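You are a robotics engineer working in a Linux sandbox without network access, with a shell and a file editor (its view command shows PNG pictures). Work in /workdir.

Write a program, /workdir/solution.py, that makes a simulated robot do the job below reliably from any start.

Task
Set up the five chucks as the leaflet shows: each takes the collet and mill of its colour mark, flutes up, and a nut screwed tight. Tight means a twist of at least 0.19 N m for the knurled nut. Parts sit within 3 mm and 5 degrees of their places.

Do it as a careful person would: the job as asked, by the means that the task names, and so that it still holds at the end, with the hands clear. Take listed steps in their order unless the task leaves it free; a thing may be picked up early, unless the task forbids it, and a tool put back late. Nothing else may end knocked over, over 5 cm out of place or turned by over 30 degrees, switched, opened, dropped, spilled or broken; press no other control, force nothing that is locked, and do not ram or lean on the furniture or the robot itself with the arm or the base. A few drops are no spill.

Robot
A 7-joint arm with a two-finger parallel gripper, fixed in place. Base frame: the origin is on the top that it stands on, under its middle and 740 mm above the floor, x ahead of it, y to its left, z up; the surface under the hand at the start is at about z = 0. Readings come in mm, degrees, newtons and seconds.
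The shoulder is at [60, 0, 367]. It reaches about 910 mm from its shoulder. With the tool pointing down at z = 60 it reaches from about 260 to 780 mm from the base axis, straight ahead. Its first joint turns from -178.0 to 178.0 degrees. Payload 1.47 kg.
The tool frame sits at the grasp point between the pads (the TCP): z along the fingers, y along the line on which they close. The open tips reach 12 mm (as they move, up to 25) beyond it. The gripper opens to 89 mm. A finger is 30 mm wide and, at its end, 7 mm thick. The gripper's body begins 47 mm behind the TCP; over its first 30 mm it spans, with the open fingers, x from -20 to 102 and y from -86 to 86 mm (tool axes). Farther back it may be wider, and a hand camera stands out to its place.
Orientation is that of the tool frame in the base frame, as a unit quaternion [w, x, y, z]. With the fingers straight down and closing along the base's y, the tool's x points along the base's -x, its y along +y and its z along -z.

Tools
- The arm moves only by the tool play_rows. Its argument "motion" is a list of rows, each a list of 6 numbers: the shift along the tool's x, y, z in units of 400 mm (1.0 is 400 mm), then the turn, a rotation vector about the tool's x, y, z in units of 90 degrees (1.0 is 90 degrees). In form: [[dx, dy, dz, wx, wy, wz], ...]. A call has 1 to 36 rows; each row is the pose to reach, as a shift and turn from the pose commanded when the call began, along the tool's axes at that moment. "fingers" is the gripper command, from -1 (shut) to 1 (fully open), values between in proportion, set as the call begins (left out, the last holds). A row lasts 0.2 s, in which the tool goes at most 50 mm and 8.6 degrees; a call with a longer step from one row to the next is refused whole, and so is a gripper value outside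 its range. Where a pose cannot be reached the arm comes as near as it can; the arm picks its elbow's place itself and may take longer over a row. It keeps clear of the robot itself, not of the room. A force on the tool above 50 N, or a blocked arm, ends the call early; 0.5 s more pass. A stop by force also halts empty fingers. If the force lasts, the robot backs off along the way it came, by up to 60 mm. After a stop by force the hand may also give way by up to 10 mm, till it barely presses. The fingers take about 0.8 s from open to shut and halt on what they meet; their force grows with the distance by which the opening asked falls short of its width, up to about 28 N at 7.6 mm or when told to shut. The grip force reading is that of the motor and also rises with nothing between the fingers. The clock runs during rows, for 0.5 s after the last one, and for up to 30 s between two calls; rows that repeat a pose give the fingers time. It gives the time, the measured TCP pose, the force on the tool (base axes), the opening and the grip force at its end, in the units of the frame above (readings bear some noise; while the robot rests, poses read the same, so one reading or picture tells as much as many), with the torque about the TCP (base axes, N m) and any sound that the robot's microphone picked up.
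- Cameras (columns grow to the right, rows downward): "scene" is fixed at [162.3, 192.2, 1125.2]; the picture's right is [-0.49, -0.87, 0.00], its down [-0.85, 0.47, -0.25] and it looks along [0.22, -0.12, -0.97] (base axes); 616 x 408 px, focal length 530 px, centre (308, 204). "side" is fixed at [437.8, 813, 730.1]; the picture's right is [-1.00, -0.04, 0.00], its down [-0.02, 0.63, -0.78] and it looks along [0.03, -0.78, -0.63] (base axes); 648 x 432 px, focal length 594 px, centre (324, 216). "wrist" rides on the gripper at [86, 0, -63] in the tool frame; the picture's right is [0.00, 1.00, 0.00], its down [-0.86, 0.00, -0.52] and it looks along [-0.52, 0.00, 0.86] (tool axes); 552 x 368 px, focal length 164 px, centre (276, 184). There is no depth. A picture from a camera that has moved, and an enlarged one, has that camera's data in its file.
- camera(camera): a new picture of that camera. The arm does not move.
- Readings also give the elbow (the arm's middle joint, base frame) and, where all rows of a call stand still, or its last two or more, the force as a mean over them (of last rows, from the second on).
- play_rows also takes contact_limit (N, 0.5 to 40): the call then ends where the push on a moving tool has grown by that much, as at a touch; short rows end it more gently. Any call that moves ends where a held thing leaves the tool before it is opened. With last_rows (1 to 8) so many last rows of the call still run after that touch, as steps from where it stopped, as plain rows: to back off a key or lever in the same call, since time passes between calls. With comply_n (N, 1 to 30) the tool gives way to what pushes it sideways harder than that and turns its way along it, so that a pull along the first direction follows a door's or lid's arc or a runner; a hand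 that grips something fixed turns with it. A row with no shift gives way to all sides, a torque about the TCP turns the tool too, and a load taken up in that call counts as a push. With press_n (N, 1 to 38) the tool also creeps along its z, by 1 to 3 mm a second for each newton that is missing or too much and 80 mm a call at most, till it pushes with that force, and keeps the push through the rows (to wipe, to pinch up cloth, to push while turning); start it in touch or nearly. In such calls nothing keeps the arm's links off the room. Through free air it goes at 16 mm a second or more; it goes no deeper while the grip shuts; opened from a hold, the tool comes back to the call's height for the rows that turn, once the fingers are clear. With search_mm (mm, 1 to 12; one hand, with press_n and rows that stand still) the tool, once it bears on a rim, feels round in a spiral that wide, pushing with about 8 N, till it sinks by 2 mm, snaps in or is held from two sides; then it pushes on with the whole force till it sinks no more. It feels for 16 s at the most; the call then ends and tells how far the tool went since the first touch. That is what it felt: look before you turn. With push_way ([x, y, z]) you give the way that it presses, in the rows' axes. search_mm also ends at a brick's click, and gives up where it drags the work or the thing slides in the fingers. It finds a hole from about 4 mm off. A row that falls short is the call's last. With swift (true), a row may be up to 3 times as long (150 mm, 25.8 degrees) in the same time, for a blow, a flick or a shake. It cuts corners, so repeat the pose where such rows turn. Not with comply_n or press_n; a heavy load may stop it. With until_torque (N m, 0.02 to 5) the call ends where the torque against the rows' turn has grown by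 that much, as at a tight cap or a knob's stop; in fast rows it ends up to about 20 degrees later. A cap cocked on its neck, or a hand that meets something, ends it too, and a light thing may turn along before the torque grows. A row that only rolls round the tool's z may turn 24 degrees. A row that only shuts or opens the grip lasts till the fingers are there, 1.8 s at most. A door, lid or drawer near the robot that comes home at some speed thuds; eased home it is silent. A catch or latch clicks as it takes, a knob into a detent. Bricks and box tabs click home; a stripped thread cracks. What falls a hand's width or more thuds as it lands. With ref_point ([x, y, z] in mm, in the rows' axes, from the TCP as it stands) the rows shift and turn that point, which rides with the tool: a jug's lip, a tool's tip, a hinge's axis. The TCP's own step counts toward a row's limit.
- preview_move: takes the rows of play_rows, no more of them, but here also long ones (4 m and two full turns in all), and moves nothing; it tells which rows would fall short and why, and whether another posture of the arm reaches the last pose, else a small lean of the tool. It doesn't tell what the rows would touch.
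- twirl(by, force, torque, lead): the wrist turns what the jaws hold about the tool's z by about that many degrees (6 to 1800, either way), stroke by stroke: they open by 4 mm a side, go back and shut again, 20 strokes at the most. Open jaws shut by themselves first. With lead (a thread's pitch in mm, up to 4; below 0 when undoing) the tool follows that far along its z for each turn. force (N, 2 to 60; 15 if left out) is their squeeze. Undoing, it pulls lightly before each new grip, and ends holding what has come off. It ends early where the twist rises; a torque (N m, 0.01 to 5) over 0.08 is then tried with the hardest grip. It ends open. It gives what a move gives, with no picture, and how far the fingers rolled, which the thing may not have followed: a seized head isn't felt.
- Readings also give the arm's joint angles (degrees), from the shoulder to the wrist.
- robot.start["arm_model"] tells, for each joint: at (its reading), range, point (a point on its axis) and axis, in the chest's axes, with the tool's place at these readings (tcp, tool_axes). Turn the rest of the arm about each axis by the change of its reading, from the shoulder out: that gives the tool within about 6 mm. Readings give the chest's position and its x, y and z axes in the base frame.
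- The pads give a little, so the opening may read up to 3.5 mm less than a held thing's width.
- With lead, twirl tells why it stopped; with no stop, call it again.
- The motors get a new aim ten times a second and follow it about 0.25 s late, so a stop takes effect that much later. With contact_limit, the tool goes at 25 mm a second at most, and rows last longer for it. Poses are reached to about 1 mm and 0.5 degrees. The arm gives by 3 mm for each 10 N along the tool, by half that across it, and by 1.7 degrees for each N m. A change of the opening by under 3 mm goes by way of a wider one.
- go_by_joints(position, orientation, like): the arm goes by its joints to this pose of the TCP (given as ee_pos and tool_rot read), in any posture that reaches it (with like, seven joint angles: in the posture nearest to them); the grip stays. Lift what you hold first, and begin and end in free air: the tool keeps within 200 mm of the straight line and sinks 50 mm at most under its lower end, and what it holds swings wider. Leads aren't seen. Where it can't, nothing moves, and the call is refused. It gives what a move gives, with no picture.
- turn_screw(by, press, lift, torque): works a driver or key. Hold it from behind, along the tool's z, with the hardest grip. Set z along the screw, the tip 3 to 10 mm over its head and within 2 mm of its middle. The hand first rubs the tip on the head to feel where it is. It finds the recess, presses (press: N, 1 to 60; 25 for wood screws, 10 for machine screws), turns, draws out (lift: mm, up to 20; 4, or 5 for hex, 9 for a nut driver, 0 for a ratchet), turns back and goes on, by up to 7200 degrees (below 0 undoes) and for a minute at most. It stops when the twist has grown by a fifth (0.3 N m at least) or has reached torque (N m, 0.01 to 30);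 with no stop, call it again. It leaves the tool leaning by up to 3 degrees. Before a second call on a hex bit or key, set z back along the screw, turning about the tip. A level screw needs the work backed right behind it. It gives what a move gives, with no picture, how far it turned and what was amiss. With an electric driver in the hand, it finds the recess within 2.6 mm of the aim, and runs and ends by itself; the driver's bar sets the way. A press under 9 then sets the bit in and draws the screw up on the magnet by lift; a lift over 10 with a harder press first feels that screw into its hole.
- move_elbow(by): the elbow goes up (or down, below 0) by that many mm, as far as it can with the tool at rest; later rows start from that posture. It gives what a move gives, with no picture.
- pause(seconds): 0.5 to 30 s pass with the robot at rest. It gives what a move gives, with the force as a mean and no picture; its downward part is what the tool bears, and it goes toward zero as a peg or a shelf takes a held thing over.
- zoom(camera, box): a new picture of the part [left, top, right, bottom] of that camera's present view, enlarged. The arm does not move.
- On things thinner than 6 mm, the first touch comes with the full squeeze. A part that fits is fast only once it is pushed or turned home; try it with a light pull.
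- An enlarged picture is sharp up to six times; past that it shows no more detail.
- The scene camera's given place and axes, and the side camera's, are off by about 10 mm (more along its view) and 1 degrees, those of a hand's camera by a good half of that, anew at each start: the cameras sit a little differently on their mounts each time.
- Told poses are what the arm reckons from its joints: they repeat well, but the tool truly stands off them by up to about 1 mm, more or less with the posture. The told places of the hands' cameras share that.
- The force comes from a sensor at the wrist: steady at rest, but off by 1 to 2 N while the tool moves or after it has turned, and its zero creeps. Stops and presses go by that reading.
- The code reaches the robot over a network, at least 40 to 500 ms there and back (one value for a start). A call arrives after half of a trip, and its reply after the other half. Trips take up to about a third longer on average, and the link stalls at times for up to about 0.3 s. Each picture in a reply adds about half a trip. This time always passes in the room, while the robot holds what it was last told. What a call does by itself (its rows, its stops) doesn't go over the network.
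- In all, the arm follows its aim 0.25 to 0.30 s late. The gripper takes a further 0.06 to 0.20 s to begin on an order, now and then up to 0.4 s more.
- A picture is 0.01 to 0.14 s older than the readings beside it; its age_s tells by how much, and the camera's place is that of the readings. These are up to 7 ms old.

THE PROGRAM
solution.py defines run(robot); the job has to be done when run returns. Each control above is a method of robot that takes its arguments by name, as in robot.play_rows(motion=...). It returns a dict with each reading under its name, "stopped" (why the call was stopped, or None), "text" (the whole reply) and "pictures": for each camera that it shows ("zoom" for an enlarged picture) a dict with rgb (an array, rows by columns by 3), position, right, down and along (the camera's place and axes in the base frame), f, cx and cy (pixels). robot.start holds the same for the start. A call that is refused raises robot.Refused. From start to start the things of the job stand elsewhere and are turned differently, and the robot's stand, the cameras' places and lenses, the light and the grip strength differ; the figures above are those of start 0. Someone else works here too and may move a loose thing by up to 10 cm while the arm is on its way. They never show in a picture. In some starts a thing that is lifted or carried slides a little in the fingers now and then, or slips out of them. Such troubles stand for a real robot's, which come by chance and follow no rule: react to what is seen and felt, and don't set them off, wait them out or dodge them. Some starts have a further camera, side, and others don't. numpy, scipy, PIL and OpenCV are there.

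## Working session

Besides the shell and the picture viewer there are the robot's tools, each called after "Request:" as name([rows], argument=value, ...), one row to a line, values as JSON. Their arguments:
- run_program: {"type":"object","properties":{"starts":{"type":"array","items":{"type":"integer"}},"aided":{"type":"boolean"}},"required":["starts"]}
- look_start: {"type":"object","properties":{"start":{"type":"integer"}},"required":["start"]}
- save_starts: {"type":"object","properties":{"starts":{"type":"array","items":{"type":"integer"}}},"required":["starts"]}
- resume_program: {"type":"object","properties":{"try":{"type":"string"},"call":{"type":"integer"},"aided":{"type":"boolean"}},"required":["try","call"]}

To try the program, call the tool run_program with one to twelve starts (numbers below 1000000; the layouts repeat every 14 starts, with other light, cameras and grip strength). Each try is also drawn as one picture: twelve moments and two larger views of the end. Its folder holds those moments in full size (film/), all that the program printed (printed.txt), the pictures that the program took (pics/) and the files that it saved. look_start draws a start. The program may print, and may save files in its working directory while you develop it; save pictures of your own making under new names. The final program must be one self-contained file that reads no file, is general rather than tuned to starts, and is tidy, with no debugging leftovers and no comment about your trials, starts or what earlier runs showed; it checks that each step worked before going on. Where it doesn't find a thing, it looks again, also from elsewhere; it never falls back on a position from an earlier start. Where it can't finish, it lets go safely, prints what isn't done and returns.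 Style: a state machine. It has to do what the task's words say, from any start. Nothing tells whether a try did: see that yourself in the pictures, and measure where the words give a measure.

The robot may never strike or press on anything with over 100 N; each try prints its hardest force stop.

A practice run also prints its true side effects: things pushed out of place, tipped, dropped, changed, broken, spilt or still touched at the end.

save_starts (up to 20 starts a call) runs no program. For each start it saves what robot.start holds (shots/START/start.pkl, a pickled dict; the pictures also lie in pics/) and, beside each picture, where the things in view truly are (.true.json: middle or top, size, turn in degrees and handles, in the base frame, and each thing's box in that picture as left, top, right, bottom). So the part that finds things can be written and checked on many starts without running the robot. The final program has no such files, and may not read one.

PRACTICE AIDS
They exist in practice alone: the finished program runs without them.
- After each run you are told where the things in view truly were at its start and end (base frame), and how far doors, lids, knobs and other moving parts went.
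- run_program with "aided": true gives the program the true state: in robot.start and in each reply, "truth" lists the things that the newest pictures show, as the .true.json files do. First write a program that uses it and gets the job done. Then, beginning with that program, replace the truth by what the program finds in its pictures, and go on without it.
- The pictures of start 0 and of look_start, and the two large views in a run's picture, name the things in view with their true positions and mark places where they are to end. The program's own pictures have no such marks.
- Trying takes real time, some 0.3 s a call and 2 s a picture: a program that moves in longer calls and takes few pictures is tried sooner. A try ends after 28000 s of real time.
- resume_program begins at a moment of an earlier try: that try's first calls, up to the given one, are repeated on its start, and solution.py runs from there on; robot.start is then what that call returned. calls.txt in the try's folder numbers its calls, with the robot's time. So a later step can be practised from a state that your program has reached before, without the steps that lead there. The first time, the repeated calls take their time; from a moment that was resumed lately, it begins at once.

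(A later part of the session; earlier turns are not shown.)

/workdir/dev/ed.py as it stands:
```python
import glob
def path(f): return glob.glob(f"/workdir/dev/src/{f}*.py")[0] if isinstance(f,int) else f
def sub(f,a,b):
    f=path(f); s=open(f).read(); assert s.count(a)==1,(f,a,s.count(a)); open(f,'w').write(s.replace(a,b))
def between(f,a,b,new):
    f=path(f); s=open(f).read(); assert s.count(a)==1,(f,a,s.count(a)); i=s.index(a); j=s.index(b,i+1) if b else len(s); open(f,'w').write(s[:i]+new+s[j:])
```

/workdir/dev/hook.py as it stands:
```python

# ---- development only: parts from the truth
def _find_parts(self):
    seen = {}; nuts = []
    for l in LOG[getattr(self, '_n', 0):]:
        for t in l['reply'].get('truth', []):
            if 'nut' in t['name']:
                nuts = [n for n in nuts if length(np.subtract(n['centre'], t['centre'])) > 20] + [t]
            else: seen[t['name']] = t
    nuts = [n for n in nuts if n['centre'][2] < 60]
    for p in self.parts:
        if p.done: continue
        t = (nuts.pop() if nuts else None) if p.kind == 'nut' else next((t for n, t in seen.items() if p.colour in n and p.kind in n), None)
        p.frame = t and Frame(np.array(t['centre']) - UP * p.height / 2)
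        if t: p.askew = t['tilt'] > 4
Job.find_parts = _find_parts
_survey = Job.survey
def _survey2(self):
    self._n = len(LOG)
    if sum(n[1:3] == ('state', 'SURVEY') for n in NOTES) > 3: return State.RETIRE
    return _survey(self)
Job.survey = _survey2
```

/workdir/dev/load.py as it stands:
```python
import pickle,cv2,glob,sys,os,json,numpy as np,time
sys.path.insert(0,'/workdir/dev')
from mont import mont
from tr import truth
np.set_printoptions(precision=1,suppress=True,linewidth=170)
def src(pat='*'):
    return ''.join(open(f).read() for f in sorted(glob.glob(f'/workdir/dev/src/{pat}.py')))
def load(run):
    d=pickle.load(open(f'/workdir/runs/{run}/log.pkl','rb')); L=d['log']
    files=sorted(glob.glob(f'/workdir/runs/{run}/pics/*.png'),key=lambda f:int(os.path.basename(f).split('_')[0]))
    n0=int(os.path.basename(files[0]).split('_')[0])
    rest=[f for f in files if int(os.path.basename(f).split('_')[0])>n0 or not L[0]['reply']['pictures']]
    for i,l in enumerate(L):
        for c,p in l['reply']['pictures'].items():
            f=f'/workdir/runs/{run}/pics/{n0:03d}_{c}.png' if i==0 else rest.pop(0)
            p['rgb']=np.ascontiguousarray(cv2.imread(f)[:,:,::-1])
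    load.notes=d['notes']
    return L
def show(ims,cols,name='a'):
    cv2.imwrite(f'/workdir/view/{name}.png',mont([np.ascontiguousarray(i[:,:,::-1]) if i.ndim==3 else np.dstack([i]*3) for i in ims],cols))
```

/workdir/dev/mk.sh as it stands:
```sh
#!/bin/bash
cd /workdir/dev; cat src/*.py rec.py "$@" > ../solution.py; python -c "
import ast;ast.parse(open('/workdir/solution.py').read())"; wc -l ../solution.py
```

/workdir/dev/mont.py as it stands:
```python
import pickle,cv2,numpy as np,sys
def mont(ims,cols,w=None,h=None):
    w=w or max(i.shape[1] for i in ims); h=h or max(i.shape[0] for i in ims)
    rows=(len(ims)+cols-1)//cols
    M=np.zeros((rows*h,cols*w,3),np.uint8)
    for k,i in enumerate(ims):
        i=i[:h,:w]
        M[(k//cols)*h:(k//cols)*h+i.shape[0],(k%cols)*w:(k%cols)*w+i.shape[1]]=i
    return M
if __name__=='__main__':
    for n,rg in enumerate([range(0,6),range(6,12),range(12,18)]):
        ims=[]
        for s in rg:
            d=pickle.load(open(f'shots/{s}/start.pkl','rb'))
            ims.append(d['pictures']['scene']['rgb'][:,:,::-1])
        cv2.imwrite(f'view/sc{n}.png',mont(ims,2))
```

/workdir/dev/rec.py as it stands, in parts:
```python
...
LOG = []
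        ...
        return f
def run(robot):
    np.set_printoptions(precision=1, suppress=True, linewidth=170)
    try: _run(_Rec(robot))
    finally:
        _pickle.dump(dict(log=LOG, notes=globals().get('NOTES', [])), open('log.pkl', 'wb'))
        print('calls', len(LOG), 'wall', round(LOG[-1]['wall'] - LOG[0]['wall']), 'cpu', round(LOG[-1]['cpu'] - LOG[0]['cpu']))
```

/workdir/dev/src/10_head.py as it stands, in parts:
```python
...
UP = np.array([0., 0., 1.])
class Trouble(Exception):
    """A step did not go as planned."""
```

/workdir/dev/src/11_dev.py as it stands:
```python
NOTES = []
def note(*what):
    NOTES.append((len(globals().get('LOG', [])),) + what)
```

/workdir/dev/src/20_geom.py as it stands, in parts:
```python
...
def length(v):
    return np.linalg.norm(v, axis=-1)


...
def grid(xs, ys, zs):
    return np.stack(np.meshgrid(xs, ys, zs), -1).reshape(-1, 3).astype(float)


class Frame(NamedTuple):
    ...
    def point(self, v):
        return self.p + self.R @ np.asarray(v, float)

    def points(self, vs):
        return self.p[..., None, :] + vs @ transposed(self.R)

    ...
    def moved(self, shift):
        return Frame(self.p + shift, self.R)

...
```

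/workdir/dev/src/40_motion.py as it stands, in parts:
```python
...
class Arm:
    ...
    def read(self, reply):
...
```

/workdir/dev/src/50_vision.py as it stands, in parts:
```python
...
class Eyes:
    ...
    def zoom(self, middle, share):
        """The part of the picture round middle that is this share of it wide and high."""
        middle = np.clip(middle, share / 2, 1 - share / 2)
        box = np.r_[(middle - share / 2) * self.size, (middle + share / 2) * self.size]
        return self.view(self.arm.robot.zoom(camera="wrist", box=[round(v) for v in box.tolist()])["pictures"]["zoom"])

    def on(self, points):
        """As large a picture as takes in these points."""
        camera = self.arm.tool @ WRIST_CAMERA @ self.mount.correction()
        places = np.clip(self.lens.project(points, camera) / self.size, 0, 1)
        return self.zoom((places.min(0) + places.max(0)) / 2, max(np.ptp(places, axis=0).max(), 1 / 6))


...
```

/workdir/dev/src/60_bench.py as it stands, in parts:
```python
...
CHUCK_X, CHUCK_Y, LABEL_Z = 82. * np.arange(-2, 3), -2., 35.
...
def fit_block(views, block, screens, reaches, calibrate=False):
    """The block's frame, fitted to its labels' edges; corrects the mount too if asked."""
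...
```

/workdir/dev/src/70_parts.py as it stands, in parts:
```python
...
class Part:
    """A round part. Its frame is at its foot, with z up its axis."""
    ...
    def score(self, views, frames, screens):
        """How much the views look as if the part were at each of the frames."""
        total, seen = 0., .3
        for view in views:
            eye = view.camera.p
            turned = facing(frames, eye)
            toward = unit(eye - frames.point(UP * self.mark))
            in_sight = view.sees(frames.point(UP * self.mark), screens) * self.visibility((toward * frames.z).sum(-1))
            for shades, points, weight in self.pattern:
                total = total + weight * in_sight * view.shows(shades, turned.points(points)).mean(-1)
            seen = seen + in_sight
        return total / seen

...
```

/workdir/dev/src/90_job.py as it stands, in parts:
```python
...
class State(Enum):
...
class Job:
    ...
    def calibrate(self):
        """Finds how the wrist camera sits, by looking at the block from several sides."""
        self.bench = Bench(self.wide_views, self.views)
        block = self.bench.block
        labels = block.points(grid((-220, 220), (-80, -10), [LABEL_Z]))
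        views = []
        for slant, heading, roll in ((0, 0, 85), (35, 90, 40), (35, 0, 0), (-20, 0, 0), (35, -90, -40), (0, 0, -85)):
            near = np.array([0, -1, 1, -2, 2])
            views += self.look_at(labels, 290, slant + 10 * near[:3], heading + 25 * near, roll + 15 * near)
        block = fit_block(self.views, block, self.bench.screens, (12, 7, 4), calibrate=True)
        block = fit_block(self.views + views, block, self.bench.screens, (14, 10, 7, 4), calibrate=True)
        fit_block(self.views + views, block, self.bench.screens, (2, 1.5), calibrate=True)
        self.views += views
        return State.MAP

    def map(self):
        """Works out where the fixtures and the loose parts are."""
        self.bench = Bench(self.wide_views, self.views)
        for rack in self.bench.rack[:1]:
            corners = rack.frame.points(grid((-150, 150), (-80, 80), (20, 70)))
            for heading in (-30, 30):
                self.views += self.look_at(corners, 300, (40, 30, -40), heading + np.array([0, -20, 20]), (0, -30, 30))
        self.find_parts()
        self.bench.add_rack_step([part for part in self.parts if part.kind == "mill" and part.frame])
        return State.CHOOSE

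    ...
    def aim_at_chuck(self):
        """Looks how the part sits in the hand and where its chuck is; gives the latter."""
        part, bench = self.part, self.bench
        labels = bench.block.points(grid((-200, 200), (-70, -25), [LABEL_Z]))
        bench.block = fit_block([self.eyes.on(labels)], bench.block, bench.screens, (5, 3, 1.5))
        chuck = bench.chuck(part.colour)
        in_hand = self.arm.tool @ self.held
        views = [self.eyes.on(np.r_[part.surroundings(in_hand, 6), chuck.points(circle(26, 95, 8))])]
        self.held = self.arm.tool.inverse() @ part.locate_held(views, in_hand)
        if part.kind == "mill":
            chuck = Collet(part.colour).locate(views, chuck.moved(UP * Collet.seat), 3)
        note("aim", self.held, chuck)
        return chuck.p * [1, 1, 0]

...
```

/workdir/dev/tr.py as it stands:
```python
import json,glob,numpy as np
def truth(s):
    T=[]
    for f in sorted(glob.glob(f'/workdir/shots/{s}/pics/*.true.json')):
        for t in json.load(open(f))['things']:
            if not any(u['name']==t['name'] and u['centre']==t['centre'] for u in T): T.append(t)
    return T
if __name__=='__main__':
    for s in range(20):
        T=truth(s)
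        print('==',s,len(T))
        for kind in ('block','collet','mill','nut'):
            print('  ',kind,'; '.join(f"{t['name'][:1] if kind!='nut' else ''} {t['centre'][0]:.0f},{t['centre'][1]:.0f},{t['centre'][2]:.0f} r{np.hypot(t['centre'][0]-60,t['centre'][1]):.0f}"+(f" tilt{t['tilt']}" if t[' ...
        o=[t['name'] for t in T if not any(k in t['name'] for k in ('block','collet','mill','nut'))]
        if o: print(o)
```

Request:
run_program(starts=[2,7], aided=true)

```text
start 2: the program crashed; ended at 350 s after 250 calls; force stops 0; side effects: none; picture: runs/009_start2/film.png
truly, at the start (base frame, mm): chuck setting block middle [370.0, -245.0, 46.0], turned 180.0 degrees; red-topped collet middle [501.0, -361.0, 20.0], turned 147.0 degrees; red-banded mill middle [716.0, -217.0, 47.0], turned -173.0 degrees; yellow-topped collet middle [430.0, -351.0, 20.0], turned -168.0 degrees; yellow-banded mill middle [745.0, -439.0, 41.0], turned -173.0 degrees; green-topped collet middle [507.0, -78.0, 20.0], turned -119.0 degrees; green-banded mill middle [731.0, -328.0, 51.0], turned -173.0 degrees; blue-topped collet middle [514.0, -139.0, 20.0], turned -168.0 degrees; blue-banded mill middle [724.0, -272.0, 43.0], turned -173.0 degrees; white-topped collet middle [731.0, -81.0, 20.0], turned -127.0 degrees; white-banded mill middle [738.0, -383.0, 48.0], turned -173.0 degrees; knurled nut middle [266.0, -112.0, 11.0], turned 71.0 degrees; knurled nut middle [10.0, -248.0, 19.0], turned 180.0 degrees; knurled nut middle [109.0, -247.0, 19.0], turned 166.0 degrees; knurled nut middle [-102.0, -290.0, 11.0], turned -79.0 degrees; knurled nut middle [87.0, -429.0, 15.0], turned -157.0 degrees
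truly, at the end (base frame, mm): chuck setting block middle [370.0, -245.0, 46.0], turned 180.0 degrees; red-topped collet middle [534.0, -246.0, 82.0], turned 150.0 degrees; red-banded mill middle [535.0, -246.0, 104.0], turned -161.0 degrees; yellow-topped collet middle [452.0, -245.0, 82.0], turned -163.0 degrees; yellow-banded mill middle [745.0, -439.0, 41.0], turned -173.0 degrees; green-topped collet middle [370.0, -246.0, 82.0], turned -97.0 degrees; green-banded mill middle [731.0, -328.0, 51.0], turned -173.0 degrees; blue-topped collet middle [288.0, -245.0, 82.0], turned 144.0 degrees; blue-banded mill middle [724.0, -272.0, 43.0], turned -173.0 degrees; white-topped collet middle [206.0, -245.0, 82.0], turned -165.0 degrees; white-banded mill middle [738.0, -383.0, 48.0], turned -173.0 degrees; knurled nut middle [266.0, -112.0, 11.0], turned 71.0 degrees; knurled nut middle [10.0, -248.0, 19.0], turned 180.0 degrees; knurled nut middle [109.0, -247.0, 19.0], turned 166.0 degrees; knurled nut middle [-102.0, -290.0, 11.0], turned -79.0 degrees; knurled nut middle [87.0, -429.0, 15.0], turned -157.0 degrees
approach: the mill of the blue chuck is not where it was
approach: the mill of the green chuck is not where it was
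approach: the mill of the white chuck is not where it was
approach: the mill of the yellow chuck is not where it was
approach: the mill of the blue chuck is not where it was
approach: the mill of the green chuck is not where it was
approach: the mill of the white chuck is not where it was
approach: the mill of the yellow chuck is not where it was
approach: the mill of the blue chuck is not where it was
approach: the mill of the white chuck is not where it was
approach: the mill of the green chuck is not where it was
approach: the mill of the yellow chuck is not where it was
not done: the mill of the yellow chuck
not done: the mill of the green chuck
not done: the mill of the blue chuck
not done: the mill of the white chuck
not done: the nut of the red chuck
not done: the nut of the yellow chuck
not done: the nut of the green chuck
not done: the nut of the blue chuck
not done: the nut of the white chuck
Traceback (most recent call last):
  File "solution.py", line 1753, in run
    _pickle.dump(dict(log=LOG, notes=globals().get('NOTES', [])), open('log.pkl', 'wb'))
    ~~~~~~~~~~~~^^^^^^^^^^^^^^^^^^^^^^^^^^^^^^^^^^^^^^^^^^^^^^^^^^^^^^^^^^^^^^^^^^^^^^^^
_pickle.PicklingError: Can't pickle <class '<run_path>.Frame'>: import of module '<run_path>' failed

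start 7: the program crashed; ended at 553 s after 326 calls; force stops 0; side effects: set mill red is still touched; picture: runs/009_start7/film.png
truly, at the start (base frame, mm): chuck setting block middle [400.0, 53.0, 46.0], turned -135.0 degrees; red-topped collet middle [434.0, 334.0, 20.0], turned 102.0 degrees; red-banded mill middle [624.0, 337.0, 47.0], turned -135.0 degrees; yellow-topped collet middle [390.0, 213.0, 20.0], turned -68.0 degrees; yellow-banded mill middle [783.0, 179.0, 41.0], turned -135.0 degrees; green-topped collet middle [467.0, -48.0, 20.0], turned 124.0 degrees; green-banded mill middle [704.0, 258.0, 51.0], turned -135.0 degrees; blue-topped collet middle [597.0, 78.0, 20.0], turned -142.0 degrees; blue-banded mill middle [664.0, 298.0, 43.0], turned -135.0 degrees; white-topped collet middle [827.0, 269.0, 20.0], turned -25.0 degrees; white-banded mill middle [743.0, 219.0, 48.0], turned -135.0 degrees; knurled nut middle [174.0, -113.0, 19.0], turned -135.0 degrees; knurled nut middle [407.0, -321.0, 11.0], turned -128.0 degrees; knurled nut middle [275.0, 100.0, 11.0], turned 77.0 degrees; knurled nut middle [44.0, -297.0, 11.0], turned -121.0 degrees; knurled nut middle [279.0, -305.0, 18.0], turned -131.0 degrees
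truly, at the end (base frame, mm): chuck setting block middle [400.0, 53.0, 46.0], turned -135.0 degrees; red-topped collet middle [515.0, 169.0, 82.0], turned 57.0 degrees; red-banded mill middle [496.0, 166.0, 378.0], turned -91.0 degrees; yellow-topped collet middle [458.0, 111.0, 82.0], turned -73.0 degrees; yellow-banded mill middle [783.0, 177.0, 41.0], turned -134.0 degrees; green-topped collet middle [400.0, 53.0, 82.0], turned 134.0 degrees; green-banded mill middle [399.0, 53.0, 108.0], turned -150.0 degrees; blue-topped collet middle [342.0, -5.0, 82.0], turned -135.0 degrees; blue-banded mill middle [342.0, -4.0, 100.0], turned -152.0 degrees; white-topped collet middle [284.0, -63.0, 82.0], turned 45.0 degrees; white-banded mill middle [743.0, 216.0, 48.0], turned -135.0 degrees; knurled nut middle [174.0, -113.0, 19.0], turned -135.0 degrees; knurled nut middle [407.0, -321.0, 11.0], turned -128.0 degrees; knurled nut middle [275.0, 100.0, 11.0], turned 77.0 degrees; knurled nut middle [44.0, -297.0, 11.0], turned -121.0 degrees; knurled nut middle [279.0, -305.0, 18.0], turned -131.0 degrees
insert: the collet of the blue chuck does not go home
insert: the collet of the white chuck does not go home
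insert: the collet of the white chuck does not go home
insert: the collet of the white chuck does not go home
verify: the mill of the red chuck is not where it was
verify: the mill of the blue chuck is not where it was
approach: the mill of the white chuck is not where it was
approach: the mill of the yellow chuck is not where it was
approach: the mill of the red chuck is not where it was
approach: the hand cannot get at the mill of the blue chuck
approach: the mill of the white chuck is not where it was
insert: the block's labels are not where they were
insert: the block's labels are not where they were
insert: the block's labels are not where they were
insert: the block's labels are not where they were
insert: the block's labels are not where they were
not done: the mill of the red chuck
not done: the mill of the yellow chuck
not done: the mill of the blue chuck
not done: the mill of the white chuck
not done: the nut of the red chuck
not done: the nut of the yellow chuck
not done: the nut of the green chuck
not done: the nut of the blue chuck
not done: the nut of the white chuck
Traceback (most recent call last):
  File "solution.py", line 1753, in run
    _pickle.dump(dict(log=LOG, notes=globals().get('NOTES', [])), open('log.pkl', 'wb'))
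    ~~~~~~~~~~~~^^^^^^^^^^^^^^^^^^^^^^^^^^^^^^^^^^^^^^^^^^^^^^^^^^^^^^^^^^^^^^^^^^^^^^^^
_pickle.PicklingError: Can't pickle <class '<run_path>.Frame'>: import of module '<run_path>' failed
```

```bash
cd /workdir/dev && python - <<'EOF'
from ed import *
sub('rec.py',"def run(robot):",'''def _plain(x):
    if isinstance(x, Frame): return dict(F=(x.p, x.R))
    if isinstance(x, (tuple, list)): return [_plain(y) for y in x]
    return x
def run(robot):''')
sub('rec.py',"notes=globals().get('NOTES', [])","notes=_plain(NOTES)")
from load import *
F=sorted(glob.glob('/workdir/runs/009_start7/pics/*.png')); print(len(F),F[-1]); print(open(F[40][:-4]+'.json').read()[:400])
show([cv2.resize(cv2.imread(f)[:,:,::-1],None,fx=.45,fy=.45,interpolation=cv2.INTER_AREA) for f in F[24:84]],8)
EOF
head -c 1500 ../runs/009_start7/calls.txt
```

```text
106 /workdir/runs/009_start7/pics/369_zoom.png
{"position": [425.0, -11.8, 228.5], "right": [-0.0007, -1.0, -0.0009], "down": [-0.8564, 0.0001, 0.5164], "along": [-0.5164, 0.0011, -0.8564], "f": 257.8, "cx": 434.1, "cy": 289.4, "age_s": 0.023}
1 1.5 s play_rows
2 5.4 s go_by_joints
3 5.5 s camera
4 5.7 s zoom
5 5.8 s zoom
6 8.2 s go_by_joints
7 8.2 s camera
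8 8.3 s zoom
9 8.5 s zoom
10 10.1 s go_by_joints
11 10.1 s camera
12 10.3 s zoom
13 10.4 s zoom
14 14.0 s go_by_joints
15 14.1 s camera
16 14.2 s zoom
17 14.3 s zoom
18 22.6 s go_by_joints
19 22.7 s zoom
20 25.2 s go_by_joints
21 25.3 s zoom
22 28.0 s go_by_joints
23 30.1 s go_by_joints
24 31.7 s go_by_joints
25 33.1 s go_by_joints
26 33.2 s zoom
27 35.6 s go_by_joints
28 37.1 s go_by_joints
29 39.3 s go_by_joints
30 39.4 s zoom
31 42.8 s go_by_joints
32 42.9 s zoom
33 45.2 s go_by_joints
34 45.3 s zoom
35 58.4 s go_by_joints
36 58.5 s zoom
37 61.3 s go_by_joints
38 61.4 s zoom
39 63.0 s play_rows
40 65.5 s go_by_joints
41 65.6 s zoom
42 66.5 s play_rows
43 69.6 s play_rows
44 71.0 s play_rows
45 71.1 s zoom
46 72.0 s play_rows
47 73.8 s play_rows
48 74.7 s play_rows
49 76.1 s play_rows
50 77.5 s go_by_joints
51 78.5 s go_by_joints
52 78.6 s zoom
53 78.8 s zoom
54 79.8 s play_rows
55 80.6 s play_rows
56 82.4 s play_rows
57 84.0 s play_rows
58 85.2 s play_rows
59 85.3 s zoom
60 87.1 s play_rows
61 88.7 s go_by_joints
62 88.7 s zoom
63 89.7 s play_rows
64 92.8 s play_rows
65 94.2 s play_rows
66 94.3 s zoom
67 95.3 s play_rows
68 96.5 s play_rows
69 97.5 s play_rows
70 99.1 s play_rows
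71 100.5 s go_by_joints
72 101.5 s go_by_joints
73 101.6 s zoom
74 101.7 s zoom
75 102.7 s play_rows
76 103.5 s play_rows
77 105.3 s play_rows
78 106.5 s play_rows
79 107.8 s play_ro
```

View /workdir/view/a.png

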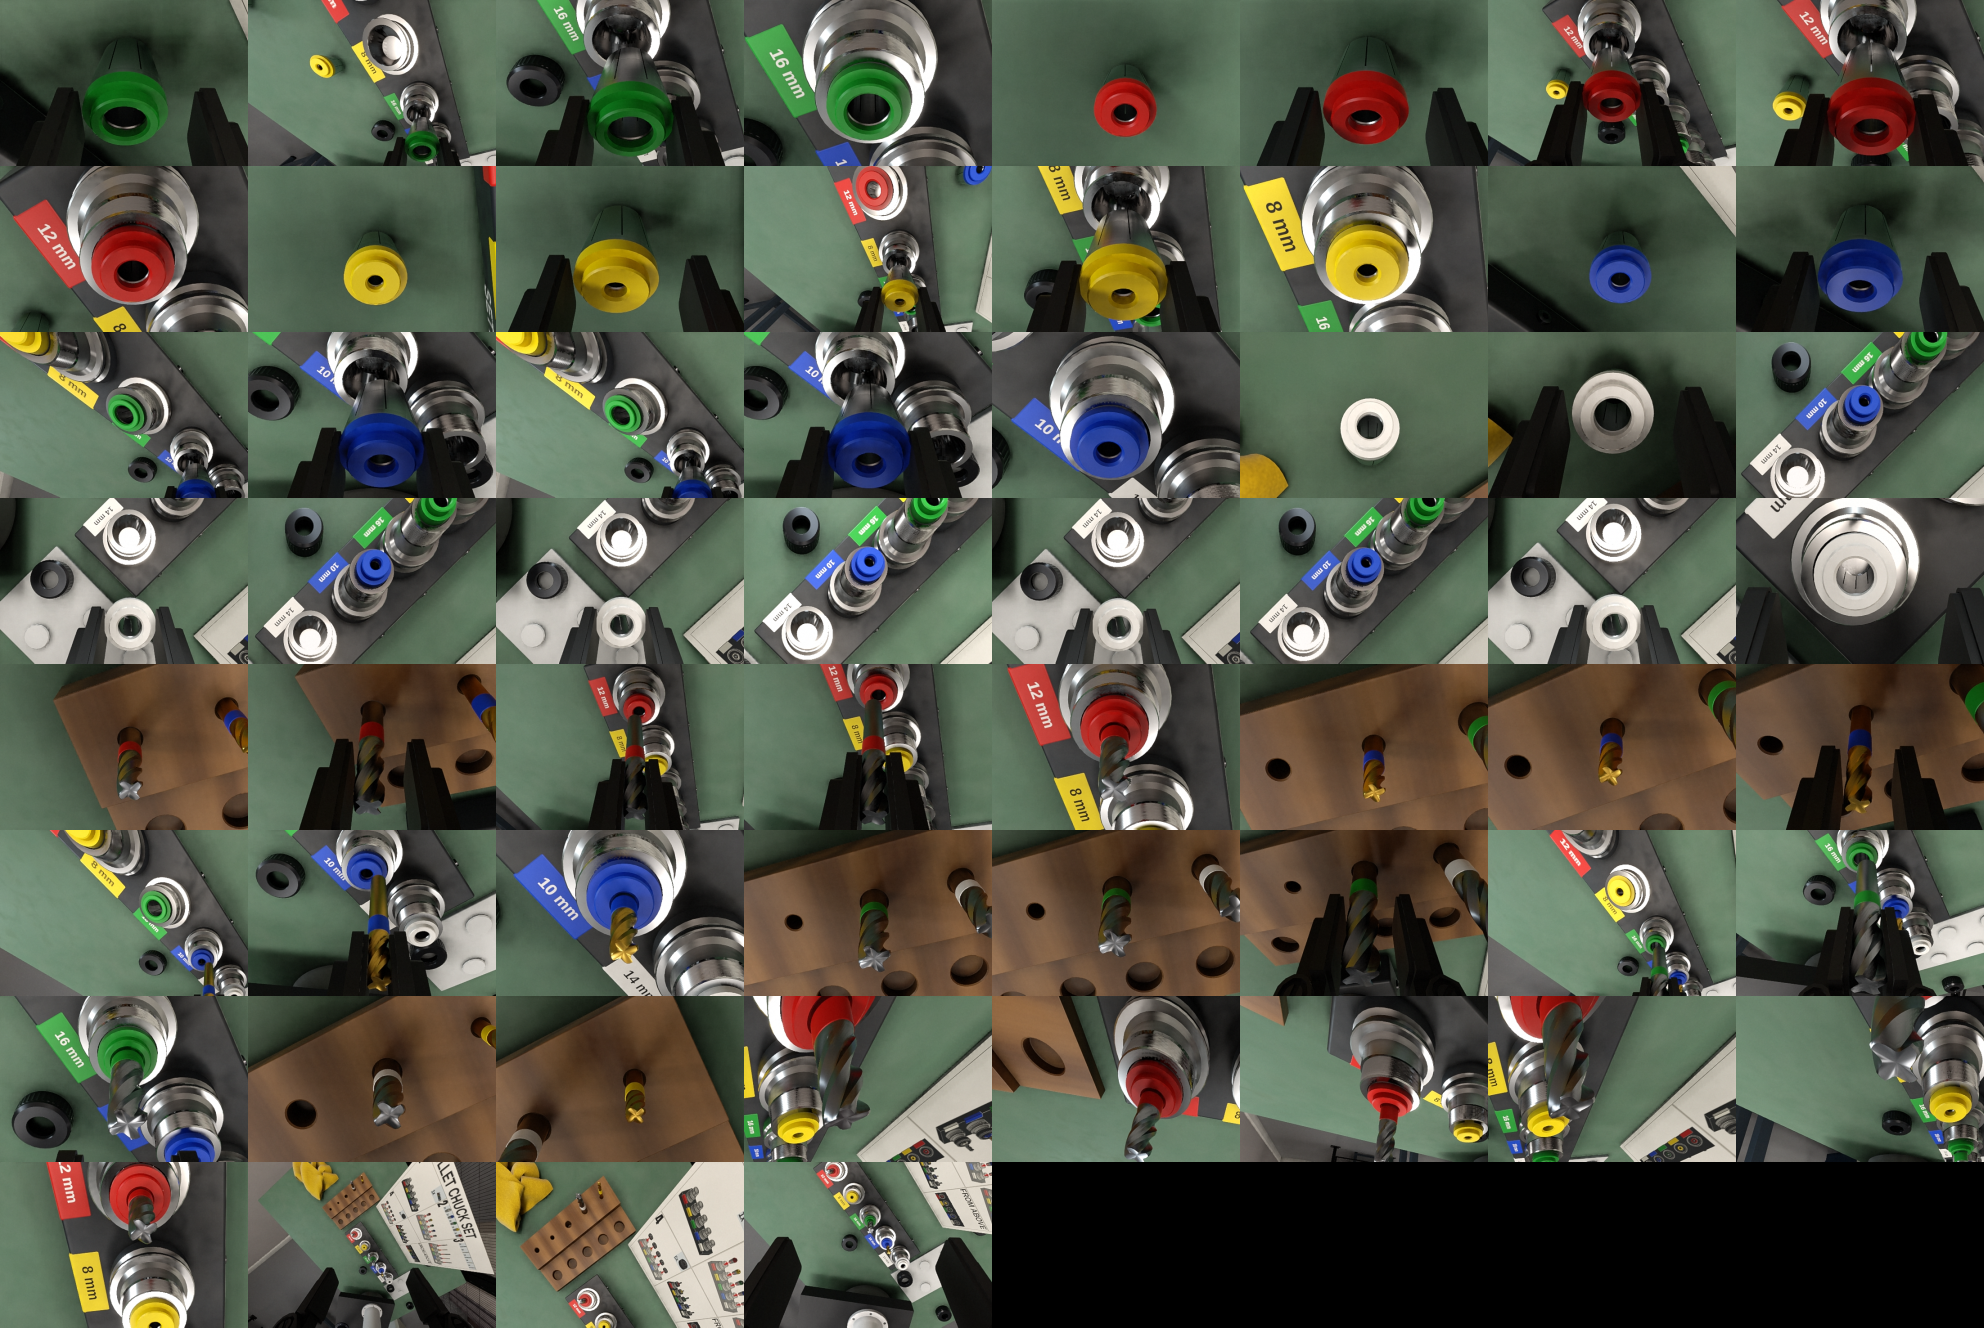

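```bash
cd /workdir/dev && python - <<'EOF'
from ed import *
sub(70,"total, seen = 0., .3","total, seen = 0., .3 if len(views) > 1 else .005")
sub(90,"""        labels = bench.block.points(grid((-200, 200), (-70, -25), [LABEL_Z]))
        bench.block = fit_block([self.eyes.on(labels)], bench.block, bench.screens, (5, 3, 1.5))
""","""        self.eyes.zoom((.5, .35), .65)
        note("blockview", bench.block)
""")
sub(90,"        self.views += views\n        return State.MAP","        self.views += views\n        note('mount', self.eyes.mount.error)\n        return State.MAP")
sub(90,"        self.find_parts()\n","        note('bench', self.bench.block, [s.frame for s in self.bench.leaflet[1:2] + self.bench.rack + self.bench.tray[:1]])\n        self.find_parts()\n")
EOF
cat >> hook.py <<'EOF'
def _true(part, frame):
    T = [t for t in LOG[-1]['reply'].get('truth', []) if part.kind in t['name'] and (part.kind == 'nut' or part.colour in t['name'])]
    mid = frame.point(UP * part.height / 2)
    if not T: return frame, 0
    t = min(T, key=lambda t: length(t['centre'] - mid))
    return frame.moved(t['centre'] - mid), t['tilt']
_locate = Part.locate
def _locate2(self, views, frame, reach):
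    true, tilt = _true(self, frame)
    try: seen = _locate(self, views, frame, reach)
    except Trouble: seen = None
    note('T locate', self.kind, self.colour, frame, reach, seen, true, tilt)
    if length(true.p - frame.p) > reach + 3 or tilt > 20: raise Trouble(f'truly, the {self} is off by {(true.p - frame.p).round()} tilt {tilt}')
    return seen if seen and length(seen.p - true.p) < 2.5 else true
Part.locate = _locate2
_held = Part.locate_held
def _held2(self, views, frame):
    true, tilt = _true(self, frame); seen = _held(self, views, frame)
    note('T held', self.kind, self.colour, frame, 0, seen, true, tilt)
    if length(true.p - frame.p) > 3 or tilt > 3: print(f'truly, the {self} slid by {(true.p - frame.p).round()} tilt {tilt}')
    return seen if length(seen.p - true.p) < 2.5 else true
Part.locate_held = _held2
MOST_FAILURES = 3
EOF
./mk.sh hook.py
```

```text
1805 ../solution.py
```

Request:
run_program(starts=[2,7,4,8,13,3], aided=true)

```text
start 2: the program ran to its end; ended at 807 s after 510 calls; force stops 0; side effects: none; picture: runs/010_start2/film.png
truly, at the start (base frame, mm): chuck setting block middle [370.0, -245.0, 46.0], turned 180.0 degrees; red-topped collet middle [501.0, -361.0, 20.0], turned 147.0 degrees; red-banded mill middle [716.0, -217.0, 47.0], turned -173.0 degrees; yellow-topped collet middle [430.0, -351.0, 20.0], turned -168.0 degrees; yellow-banded mill middle [745.0, -439.0, 41.0], turned -173.0 degrees; green-topped collet middle [507.0, -78.0, 20.0], turned -119.0 degrees; green-banded mill middle [731.0, -328.0, 51.0], turned -173.0 degrees; blue-topped collet middle [514.0, -139.0, 20.0], turned -168.0 degrees; blue-banded mill middle [724.0, -272.0, 43.0], turned -173.0 degrees; white-topped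 collet middle [731.0, -81.0, 20.0], turned -127.0 degrees; white-banded mill middle [738.0, -383.0, 48.0], turned -173.0 degrees; knurled nut middle [266.0, -112.0, 11.0], turned 71.0 degrees; knurled nut middle [10.0, -248.0, 19.0], turned 180.0 degrees; knurled nut middle [109.0, -247.0, 19.0], turned 166.0 degrees; knurled nut middle [-102.0, -290.0, 11.0], turned -79.0 degrees; knurled nut middle [87.0, -429.0, 15.0], turned -157.0 degrees
truly, at the end (base frame, mm): chuck setting block middle [370.0, -245.0, 46.0], turned 180.0 degrees; red-topped collet middle [534.0, -246.0, 82.0], turned 149.0 degrees; red-banded mill middle [534.0, -245.0, 104.0], turned 179.0 degrees; yellow-topped collet middle [452.0, -245.0, 82.0], turned -148.0 degrees; yellow-banded mill middle [452.0, -245.0, 98.0], turned -166.0 degrees; green-topped collet middle [370.0, -246.0, 82.0], turned -121.0 degrees; green-banded mill middle [371.0, -246.0, 108.0], turned 177.0 degrees; blue-topped collet middle [288.0, -245.0, 82.0], turned -157.0 degrees; blue-banded mill middle [288.0, -245.0, 100.0], turned 113.0 degrees; white-topped collet middle [206.0, -245.0, 82.0], turned -179.0 degrees; white-banded mill middle [206.0, -245.0, 105.0], turned -112.0 degrees; knurled nut middle [206.0, -245.0, 92.0], turned 117.0 degrees; knurled nut middle [288.0, -245.0, 92.0], turned 24.0 degrees; knurled nut middle [370.0, -245.0, 92.0], turned -69.0 degrees; knurled nut middle [452.0, -245.0, 92.0], turned 170.0 degrees; knurled nut middle [534.0, -245.0, 92.0], turned 18.0 degrees
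calls 511 wall 1377 cpu 46

start 7: the program ran to its end; ended at 861 s after 533 calls; force stops 0; side effects: none; picture: runs/010_start7/film.png
truly, at the start (base frame, mm): chuck setting block middle [400.0, 53.0, 46.0], turned -135.0 degrees; red-topped collet middle [434.0, 334.0, 20.0], turned 102.0 degrees; red-banded mill middle [624.0, 337.0, 47.0], turned -135.0 degrees; yellow-topped collet middle [390.0, 213.0, 20.0], turned -68.0 degrees; yellow-banded mill middle [783.0, 179.0, 41.0], turned -135.0 degrees; green-topped collet middle [467.0, -48.0, 20.0], turned 124.0 degrees; green-banded mill middle [704.0, 258.0, 51.0], turned -135.0 degrees; blue-topped collet middle [597.0, 78.0, 20.0], turned -142.0 degrees; blue-banded mill middle [664.0, 298.0, 43.0], turned -135.0 degrees; white-topped collet middle [827.0, 269.0, 20.0], turned -25.0 degrees; white-banded mill middle [743.0, 219.0, 48.0], turned -135.0 degrees; knurled nut middle [174.0, -113.0, 19.0], turned -135.0 degrees; knurled nut middle [407.0, -321.0, 11.0], turned -128.0 degrees; knurled nut middle [275.0, 100.0, 11.0], turned 77.0 degrees; knurled nut middle [44.0, -297.0, 11.0], turned -121.0 degrees; knurled nut middle [279.0, -305.0, 18.0], turned -131.0 degrees
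truly, at the end (base frame, mm): chuck setting block middle [399.0, 53.0, 46.0], turned -135.0 degrees; red-topped collet middle [516.0, 169.0, 82.0], turned 86.0 degrees; red-banded mill middle [515.0, 169.0, 104.0], turned -140.0 degrees; yellow-topped collet middle [457.0, 111.0, 82.0], turned -77.0 degrees; yellow-banded mill middle [457.0, 111.0, 98.0], turned -136.0 degrees; green-topped collet middle [399.0, 53.0, 82.0], turned 113.0 degrees; green-banded mill middle [399.0, 53.0, 108.0], turned 173.0 degrees; blue-topped collet middle [342.0, -5.0, 82.0], turned -105.0 degrees; blue-banded mill middle [342.0, -5.0, 100.0], turned -157.0 degrees; white-topped collet middle [283.0, -62.0, 82.0], turned 58.0 degrees; white-banded mill middle [283.0, -62.0, 105.0], turned -49.0 degrees; knurled nut middle [283.0, -63.0, 91.0], turned 37.0 degrees; knurled nut middle [341.0, -5.0, 92.0], turned 81.0 degrees; knurled nut middle [399.0, 53.0, 91.0], turned 155.0 degrees; knurled nut middle [457.0, 111.0, 91.0], turned 119.0 degrees; knurled nut middle [515.0, 169.0, 92.0], turned 31.0 degrees
calls 534 wall 1600 cpu 68

start 4: the program ran to its end; ended at 790 s after 451 calls; force stops 0; side effects: none; picture: runs/010_start4/film.png
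truly, at the start (base frame, mm): chuck setting block middle [400.0, 64.0, 46.0], turned -136.0 degrees; red-topped collet middle [517.0, 0.0, 20.0], turned 40.0 degrees; red-banded mill middle [624.0, 337.0, 47.0], turned -135.0 degrees; yellow-topped collet middle [534.0, 448.0, 20.0], turned -3.0 degrees; yellow-banded mill middle [783.0, 179.0, 41.0], turned -135.0 degrees; green-topped collet middle [789.0, 20.0, 20.0], turned 90.0 degrees; green-banded mill middle [704.0, 258.0, 51.0], turned -135.0 degrees; blue-topped collet middle [624.0, 102.0, 20.0], turned 10.0 degrees; blue-banded mill middle [664.0, 298.0, 43.0], turned -135.0 degrees; white-topped collet middle [849.0, 263.0, 20.0], turned 50.0 degrees; white-banded mill middle [743.0, 219.0, 48.0], turned -135.0 degrees; knurled nut middle [175.0, -105.0, 19.0], turned -134.0 degrees; knurled nut middle [188.0, 70.0, 11.0], turned -125.0 degrees; knurled nut middle [369.0, -294.0, 11.0], turned 103.0 degrees; knurled nut middle [399.0, -96.0, 11.0], turned -30.0 degrees; knurled nut middle [272.0, -322.0, 16.0], turned 125.0 degrees
truly, at the end (base frame, mm): chuck setting block middle [400.0, 64.0, 46.0], turned -136.0 degrees; red-topped collet middle [517.0, 178.0, 82.0], turned 73.0 degrees; red-banded mill middle [517.0, 178.0, 104.0], turned -127.0 degrees; yellow-topped collet middle [459.0, 121.0, 82.0], turned -32.0 degrees; yellow-banded mill middle [459.0, 121.0, 98.0], turned -139.0 degrees; green-topped collet middle [789.0, 20.0, 20.0], turned 90.0 degrees; green-banded mill middle [703.0, 258.0, 51.0], turned -135.0 degrees; blue-topped collet middle [341.0, 7.0, 82.0], turned 15.0 degrees; blue-banded mill middle [341.0, 7.0, 100.0], turned -134.0 degrees; white-topped collet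 middle [282.0, -50.0, 82.0], turned 140.0 degrees; white-banded mill middle [282.0, -50.0, 105.0], turned -67.0 degrees; knurled nut middle [282.0, -50.0, 91.0], turned 51.0 degrees; knurled nut middle [341.0, 7.0, 92.0], turned 20.0 degrees; knurled nut middle [369.0, -294.0, 11.0], turned 103.0 degrees; knurled nut middle [459.0, 121.0, 92.0], turned 125.0 degrees; knurled nut middle [517.0, 178.0, 91.0], turned -57.0 degrees
approach: the hand cannot get at the collet of the green chuck
approach: the hand cannot get at the collet of the green chuck
approach: the hand cannot get at the collet of the green chuck
not done: the collet of the green chuck
not done: the mill of the green chuck
not done: the nut of the green chuck
calls 452 wall 1354 cpu 102

start 8: the program ran to its end; ended at 1082 s after 648 calls; force stops 1, the hardest at 50 N; side effects: none; picture: runs/010_start8/film.png
truly, at the start (base frame, mm): chuck setting block middle [243.0, -340.0, 46.0], turned -85.0 degrees; red-topped collet middle [357.0, -354.0, 20.0], turned -9.0 degrees; red-banded mill middle [193.0, 16.0, 47.0], turned -86.0 degrees; yellow-topped collet middle [112.0, -296.0, 20.0], turned -140.0 degrees; yellow-banded mill middle [417.0, 32.0, 41.0], turned -86.0 degrees; green-banded mill middle [305.0, 24.0, 51.0], turned -86.0 degrees; blue-topped collet middle [108.0, -148.0, 20.0], turned 32.0 degrees; blue-banded mill middle [249.0, 20.0, 43.0], turned -86.0 degrees; white-topped collet middle [482.0, 115.0, 20.0], turned -32.0 degrees; white-banded mill middle [361.0, 28.0, 48.0], turned -86.0 degrees; knurled nut middle [190.0, -614.0, 19.0], turned -92.0 degrees; knurled nut middle [410.0, -615.0, 16.0], turned 89.0 degrees; knurled nut middle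 [275.0, -616.0, 19.0], turned -92.0 degrees; knurled nut middle [224.0, -746.0, 16.0], turned 130.0 degrees; knurled nut middle [400.0, -727.0, 16.0], turned 87.0 degrees; leaflet middle [500.0, -330.0, 133.0], turned -90.0 degrees
truly, at the end (base frame, mm): chuck setting block middle [243.0, -340.0, 46.0], turned -85.0 degrees; red-topped collet middle [229.0, -176.0, 82.0], turned 21.0 degrees; red-banded mill middle [229.0, -176.0, 104.0], turned -151.0 degrees; yellow-topped collet middle [236.0, -259.0, 82.0], turned -165.0 degrees; yellow-banded mill middle [236.0, -258.0, 98.0], turned -158.0 degrees; green-topped collet middle [243.0, -340.0, 82.0], turned -105.0 degrees; green-banded mill middle [243.0, -340.0, 108.0], turned 174.0 degrees; blue-topped collet middle [250.0, -422.0, 82.0], turned 41.0 degrees; blue-banded mill middle [249.0, -422.0, 100.0], turned -162.0 degrees; white-topped collet middle [256.0, -503.0, 82.0], turned -116.0 degrees; white-banded mill middle [256.0, -503.0, 105.0], turned -180.0 degrees; knurled nut middle [256.0, -503.0, 92.0], turned 35.0 degrees; knurled nut middle [249.0, -422.0, 92.0], turned 55.0 degrees; knurled nut middle [243.0, -340.0, 92.0], turned 54.0 degrees; knurled nut middle [236.0, -258.0, 92.0], turned -62.0 degrees; knurled nut middle [229.0, -176.0, 92.0], turned -100.0 degrees
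grasp: truly, the collet of the yellow chuck is off by [-35.  79.  -0.] tilt 0
grasp: a move through free air ended early
insert: the mill of the green chuck does not go home
truly, the mill of the green chuck slid by [ 1. -2.  2.] tilt 3
carry: a move by the joints ended early
calls 649 wall 1819 cpu 95

start 13: the program ran to its end; ended at 199 s after 142 calls; force stops 0; side effects: set collet white is still touched; picture: runs/010_start13/film.png
truly, at the start (base frame, mm): chuck setting block middle [370.0, -195.0, 46.0], turned 180.0 degrees; red-topped collet middle [528.0, -313.0, 20.0], turned 20.0 degrees; red-banded mill middle [730.0, -153.0, 47.0], turned 180.0 degrees; yellow-topped collet middle [476.0, -22.0, 20.0], turned -118.0 degrees; yellow-banded mill middle [730.0, -377.0, 41.0], turned 180.0 degrees; green-topped collet middle [295.0, -297.0, 20.0], turned -105.0 degrees; green-banded mill middle [730.0, -265.0, 51.0], turned 180.0 degrees; blue-topped collet middle [724.0, 32.0, 20.0], turned 48.0 degrees; blue-banded mill middle [730.0, -209.0, 43.0], turned 180.0 degrees; white-topped collet middle [650.0, -540.0, 20.0], turned 133.0 degrees; white-banded mill middle [730.0, -321.0, 48.0], turned 180.0 degrees; knurled nut middle [98.0, -175.0, 19.0], turned 176.0 degrees; knurled nut middle [15.0, -212.0, 19.0], turned 176.0 degrees; knurled nut middle [92.0, -260.0, 19.0], turned 176.0 degrees; knurled nut middle [-130.0, -306.0, 11.0], turned -165.0 degrees; knurled nut middle [23.0, -384.0, 17.0], turned -156.0 degrees
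truly, at the end (base frame, mm): chuck setting block middle [370.0, -195.0, 46.0], turned 180.0 degrees; red-topped collet middle [533.0, -196.0, 82.0], turned 55.0 degrees; red-banded mill middle [730.0, -153.0, 47.0], turned 180.0 degrees; yellow-topped collet middle [452.0, -196.0, 82.0], turned -170.0 degrees; yellow-banded mill middle [730.0, -377.0, 41.0], turned 180.0 degrees; green-topped collet middle [370.0, -195.0, 82.0], turned -51.0 degrees; green-banded mill middle [730.0, -265.0, 51.0], turned 180.0 degrees; blue-topped collet middle [288.0, -195.0, 82.0], turned -3.0 degrees; blue-banded mill middle [730.0, -209.0, 43.0], turned 180.0 degrees; white-topped collet middle [499.0, -41.0, 371.0], turned -137.0 degrees; white-banded mill middle [730.0, -321.0, 48.0], turned 180.0 degrees; knurled nut middle [98.0, -175.0, 19.0], turned 176.0 degrees; knurled nut middle [15.0, -212.0, 19.0], turned 176.0 degrees; knurled nut middle [92.0, -260.0, 19.0], turned 176.0 degrees; knurled nut middle [-130.0, -306.0, 11.0], turned -165.0 degrees; knurled nut middle [23.0, -384.0, 17.0], turned -156.0 degrees
carry: go_by_joints was refused: it found no way there; nothing moved
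carry: go_by_joints was refused: it found no way there; nothing moved
carry: go_by_joints was refused: it found no way there; nothing moved
not done: the collet of the white chuck
not done: the mill of the red chuck
not done: the mill of the yellow chuck
not done: the mill of the green chuck
not done: the mill of the blue chuck
not done: the mill of the white chuck
not done: the nut of the red chuck
not done: the nut of the yellow chuck
not done: the nut of the green chuck
not done: the nut of the blue chuck
not done: the nut of the white chuck
calls 143 wall 293 cpu 38

start 3: the program ran to its end; ended at 620 s after 399 calls; force stops 0; side effects: set nut is still touched; picture: runs/010_start3/film.png
truly, at the start (base frame, mm): chuck setting block middle [298.0, 133.0, 46.0], turned -51.0 degrees; red-topped collet middle [777.0, 188.0, 20.0], turned -73.0 degrees; red-banded mill middle [571.0, 304.0, 47.0], turned -132.0 degrees; yellow-topped collet middle [365.0, 297.0, 20.0], turned -103.0 degrees; yellow-banded mill middle [738.0, 154.0, 41.0], turned -132.0 degrees; green-topped collet middle [500.0, 124.0, 20.0], turned -10.0 degrees; green-banded mill middle [654.0, 229.0, 51.0], turned -132.0 degrees; blue-topped collet middle [817.0, -52.0, 20.0], turned -102.0 degrees; blue-banded mill middle [613.0, 267.0, 43.0], turned -132.0 degrees; white-topped collet middle [803.0, 34.0, 20.0], turned -107.0 degrees; white-banded mill middle [696.0, 192.0, 48.0], turned -132.0 degrees; knurled nut middle [176.0, -18.0, 11.0], turned -103.0 degrees; knurled nut middle [189.0, -350.0, 19.0], turned -77.0 degrees; knurled nut middle [200.0, -205.0, 19.0], turned -137.0 degrees; knurled nut middle [265.0, -84.0, 11.0], turned -11.0 degrees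; knurled nut middle [313.0, -190.0, 11.0], turned -65.0 degrees
truly, at the end (base frame, mm): chuck setting block middle [298.0, 133.0, 46.0], turned -51.0 degrees; red-topped collet middle [196.0, 262.0, 82.0], turned -137.0 degrees; red-banded mill middle [196.0, 262.0, 104.0], turned -95.0 degrees; yellow-topped collet middle [247.0, 197.0, 82.0], turned -91.0 degrees; yellow-banded mill middle [247.0, 197.0, 98.0], turned -77.0 degrees; green-topped collet middle [298.0, 133.0, 82.0], turned 1.0 degrees; green-banded mill middle [299.0, 133.0, 108.0], turned -125.0 degrees; blue-topped collet middle [349.0, 68.0, 82.0], turned 159.0 degrees; blue-banded mill middle [349.0, 68.0, 100.0], turned -141.0 degrees; white-topped collet middle [400.0, 5.0, 82.0], turned -115.0 degrees; white-banded mill middle [400.0, 5.0, 105.0], turned -132.0 degrees; knurled nut middle [176.0, -18.0, 11.0], turned -103.0 degrees; knurled nut middle [349.0, 69.0, 92.0], turned 163.0 degrees; knurled nut middle [298.0, 133.0, 92.0], turned 84.0 degrees; knurled nut middle [153.0, -245.0, 142.0], turned -11.0 degrees; knurled nut middle [196.0, 261.0, 92.0], turned 159.0 degrees
carry: go_by_joints was refused: it found no way there; nothing moved
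carry: go_by_joints was refused: it found no way there; nothing moved
carry: go_by_joints was refused: it found no way there; nothing moved
retire: go_by_joints was refused: it found no way there; nothing moved
not done: the nut of the yellow chuck
not done: the nut of the white chuck
calls 400 wall 1093 cpu 45
```

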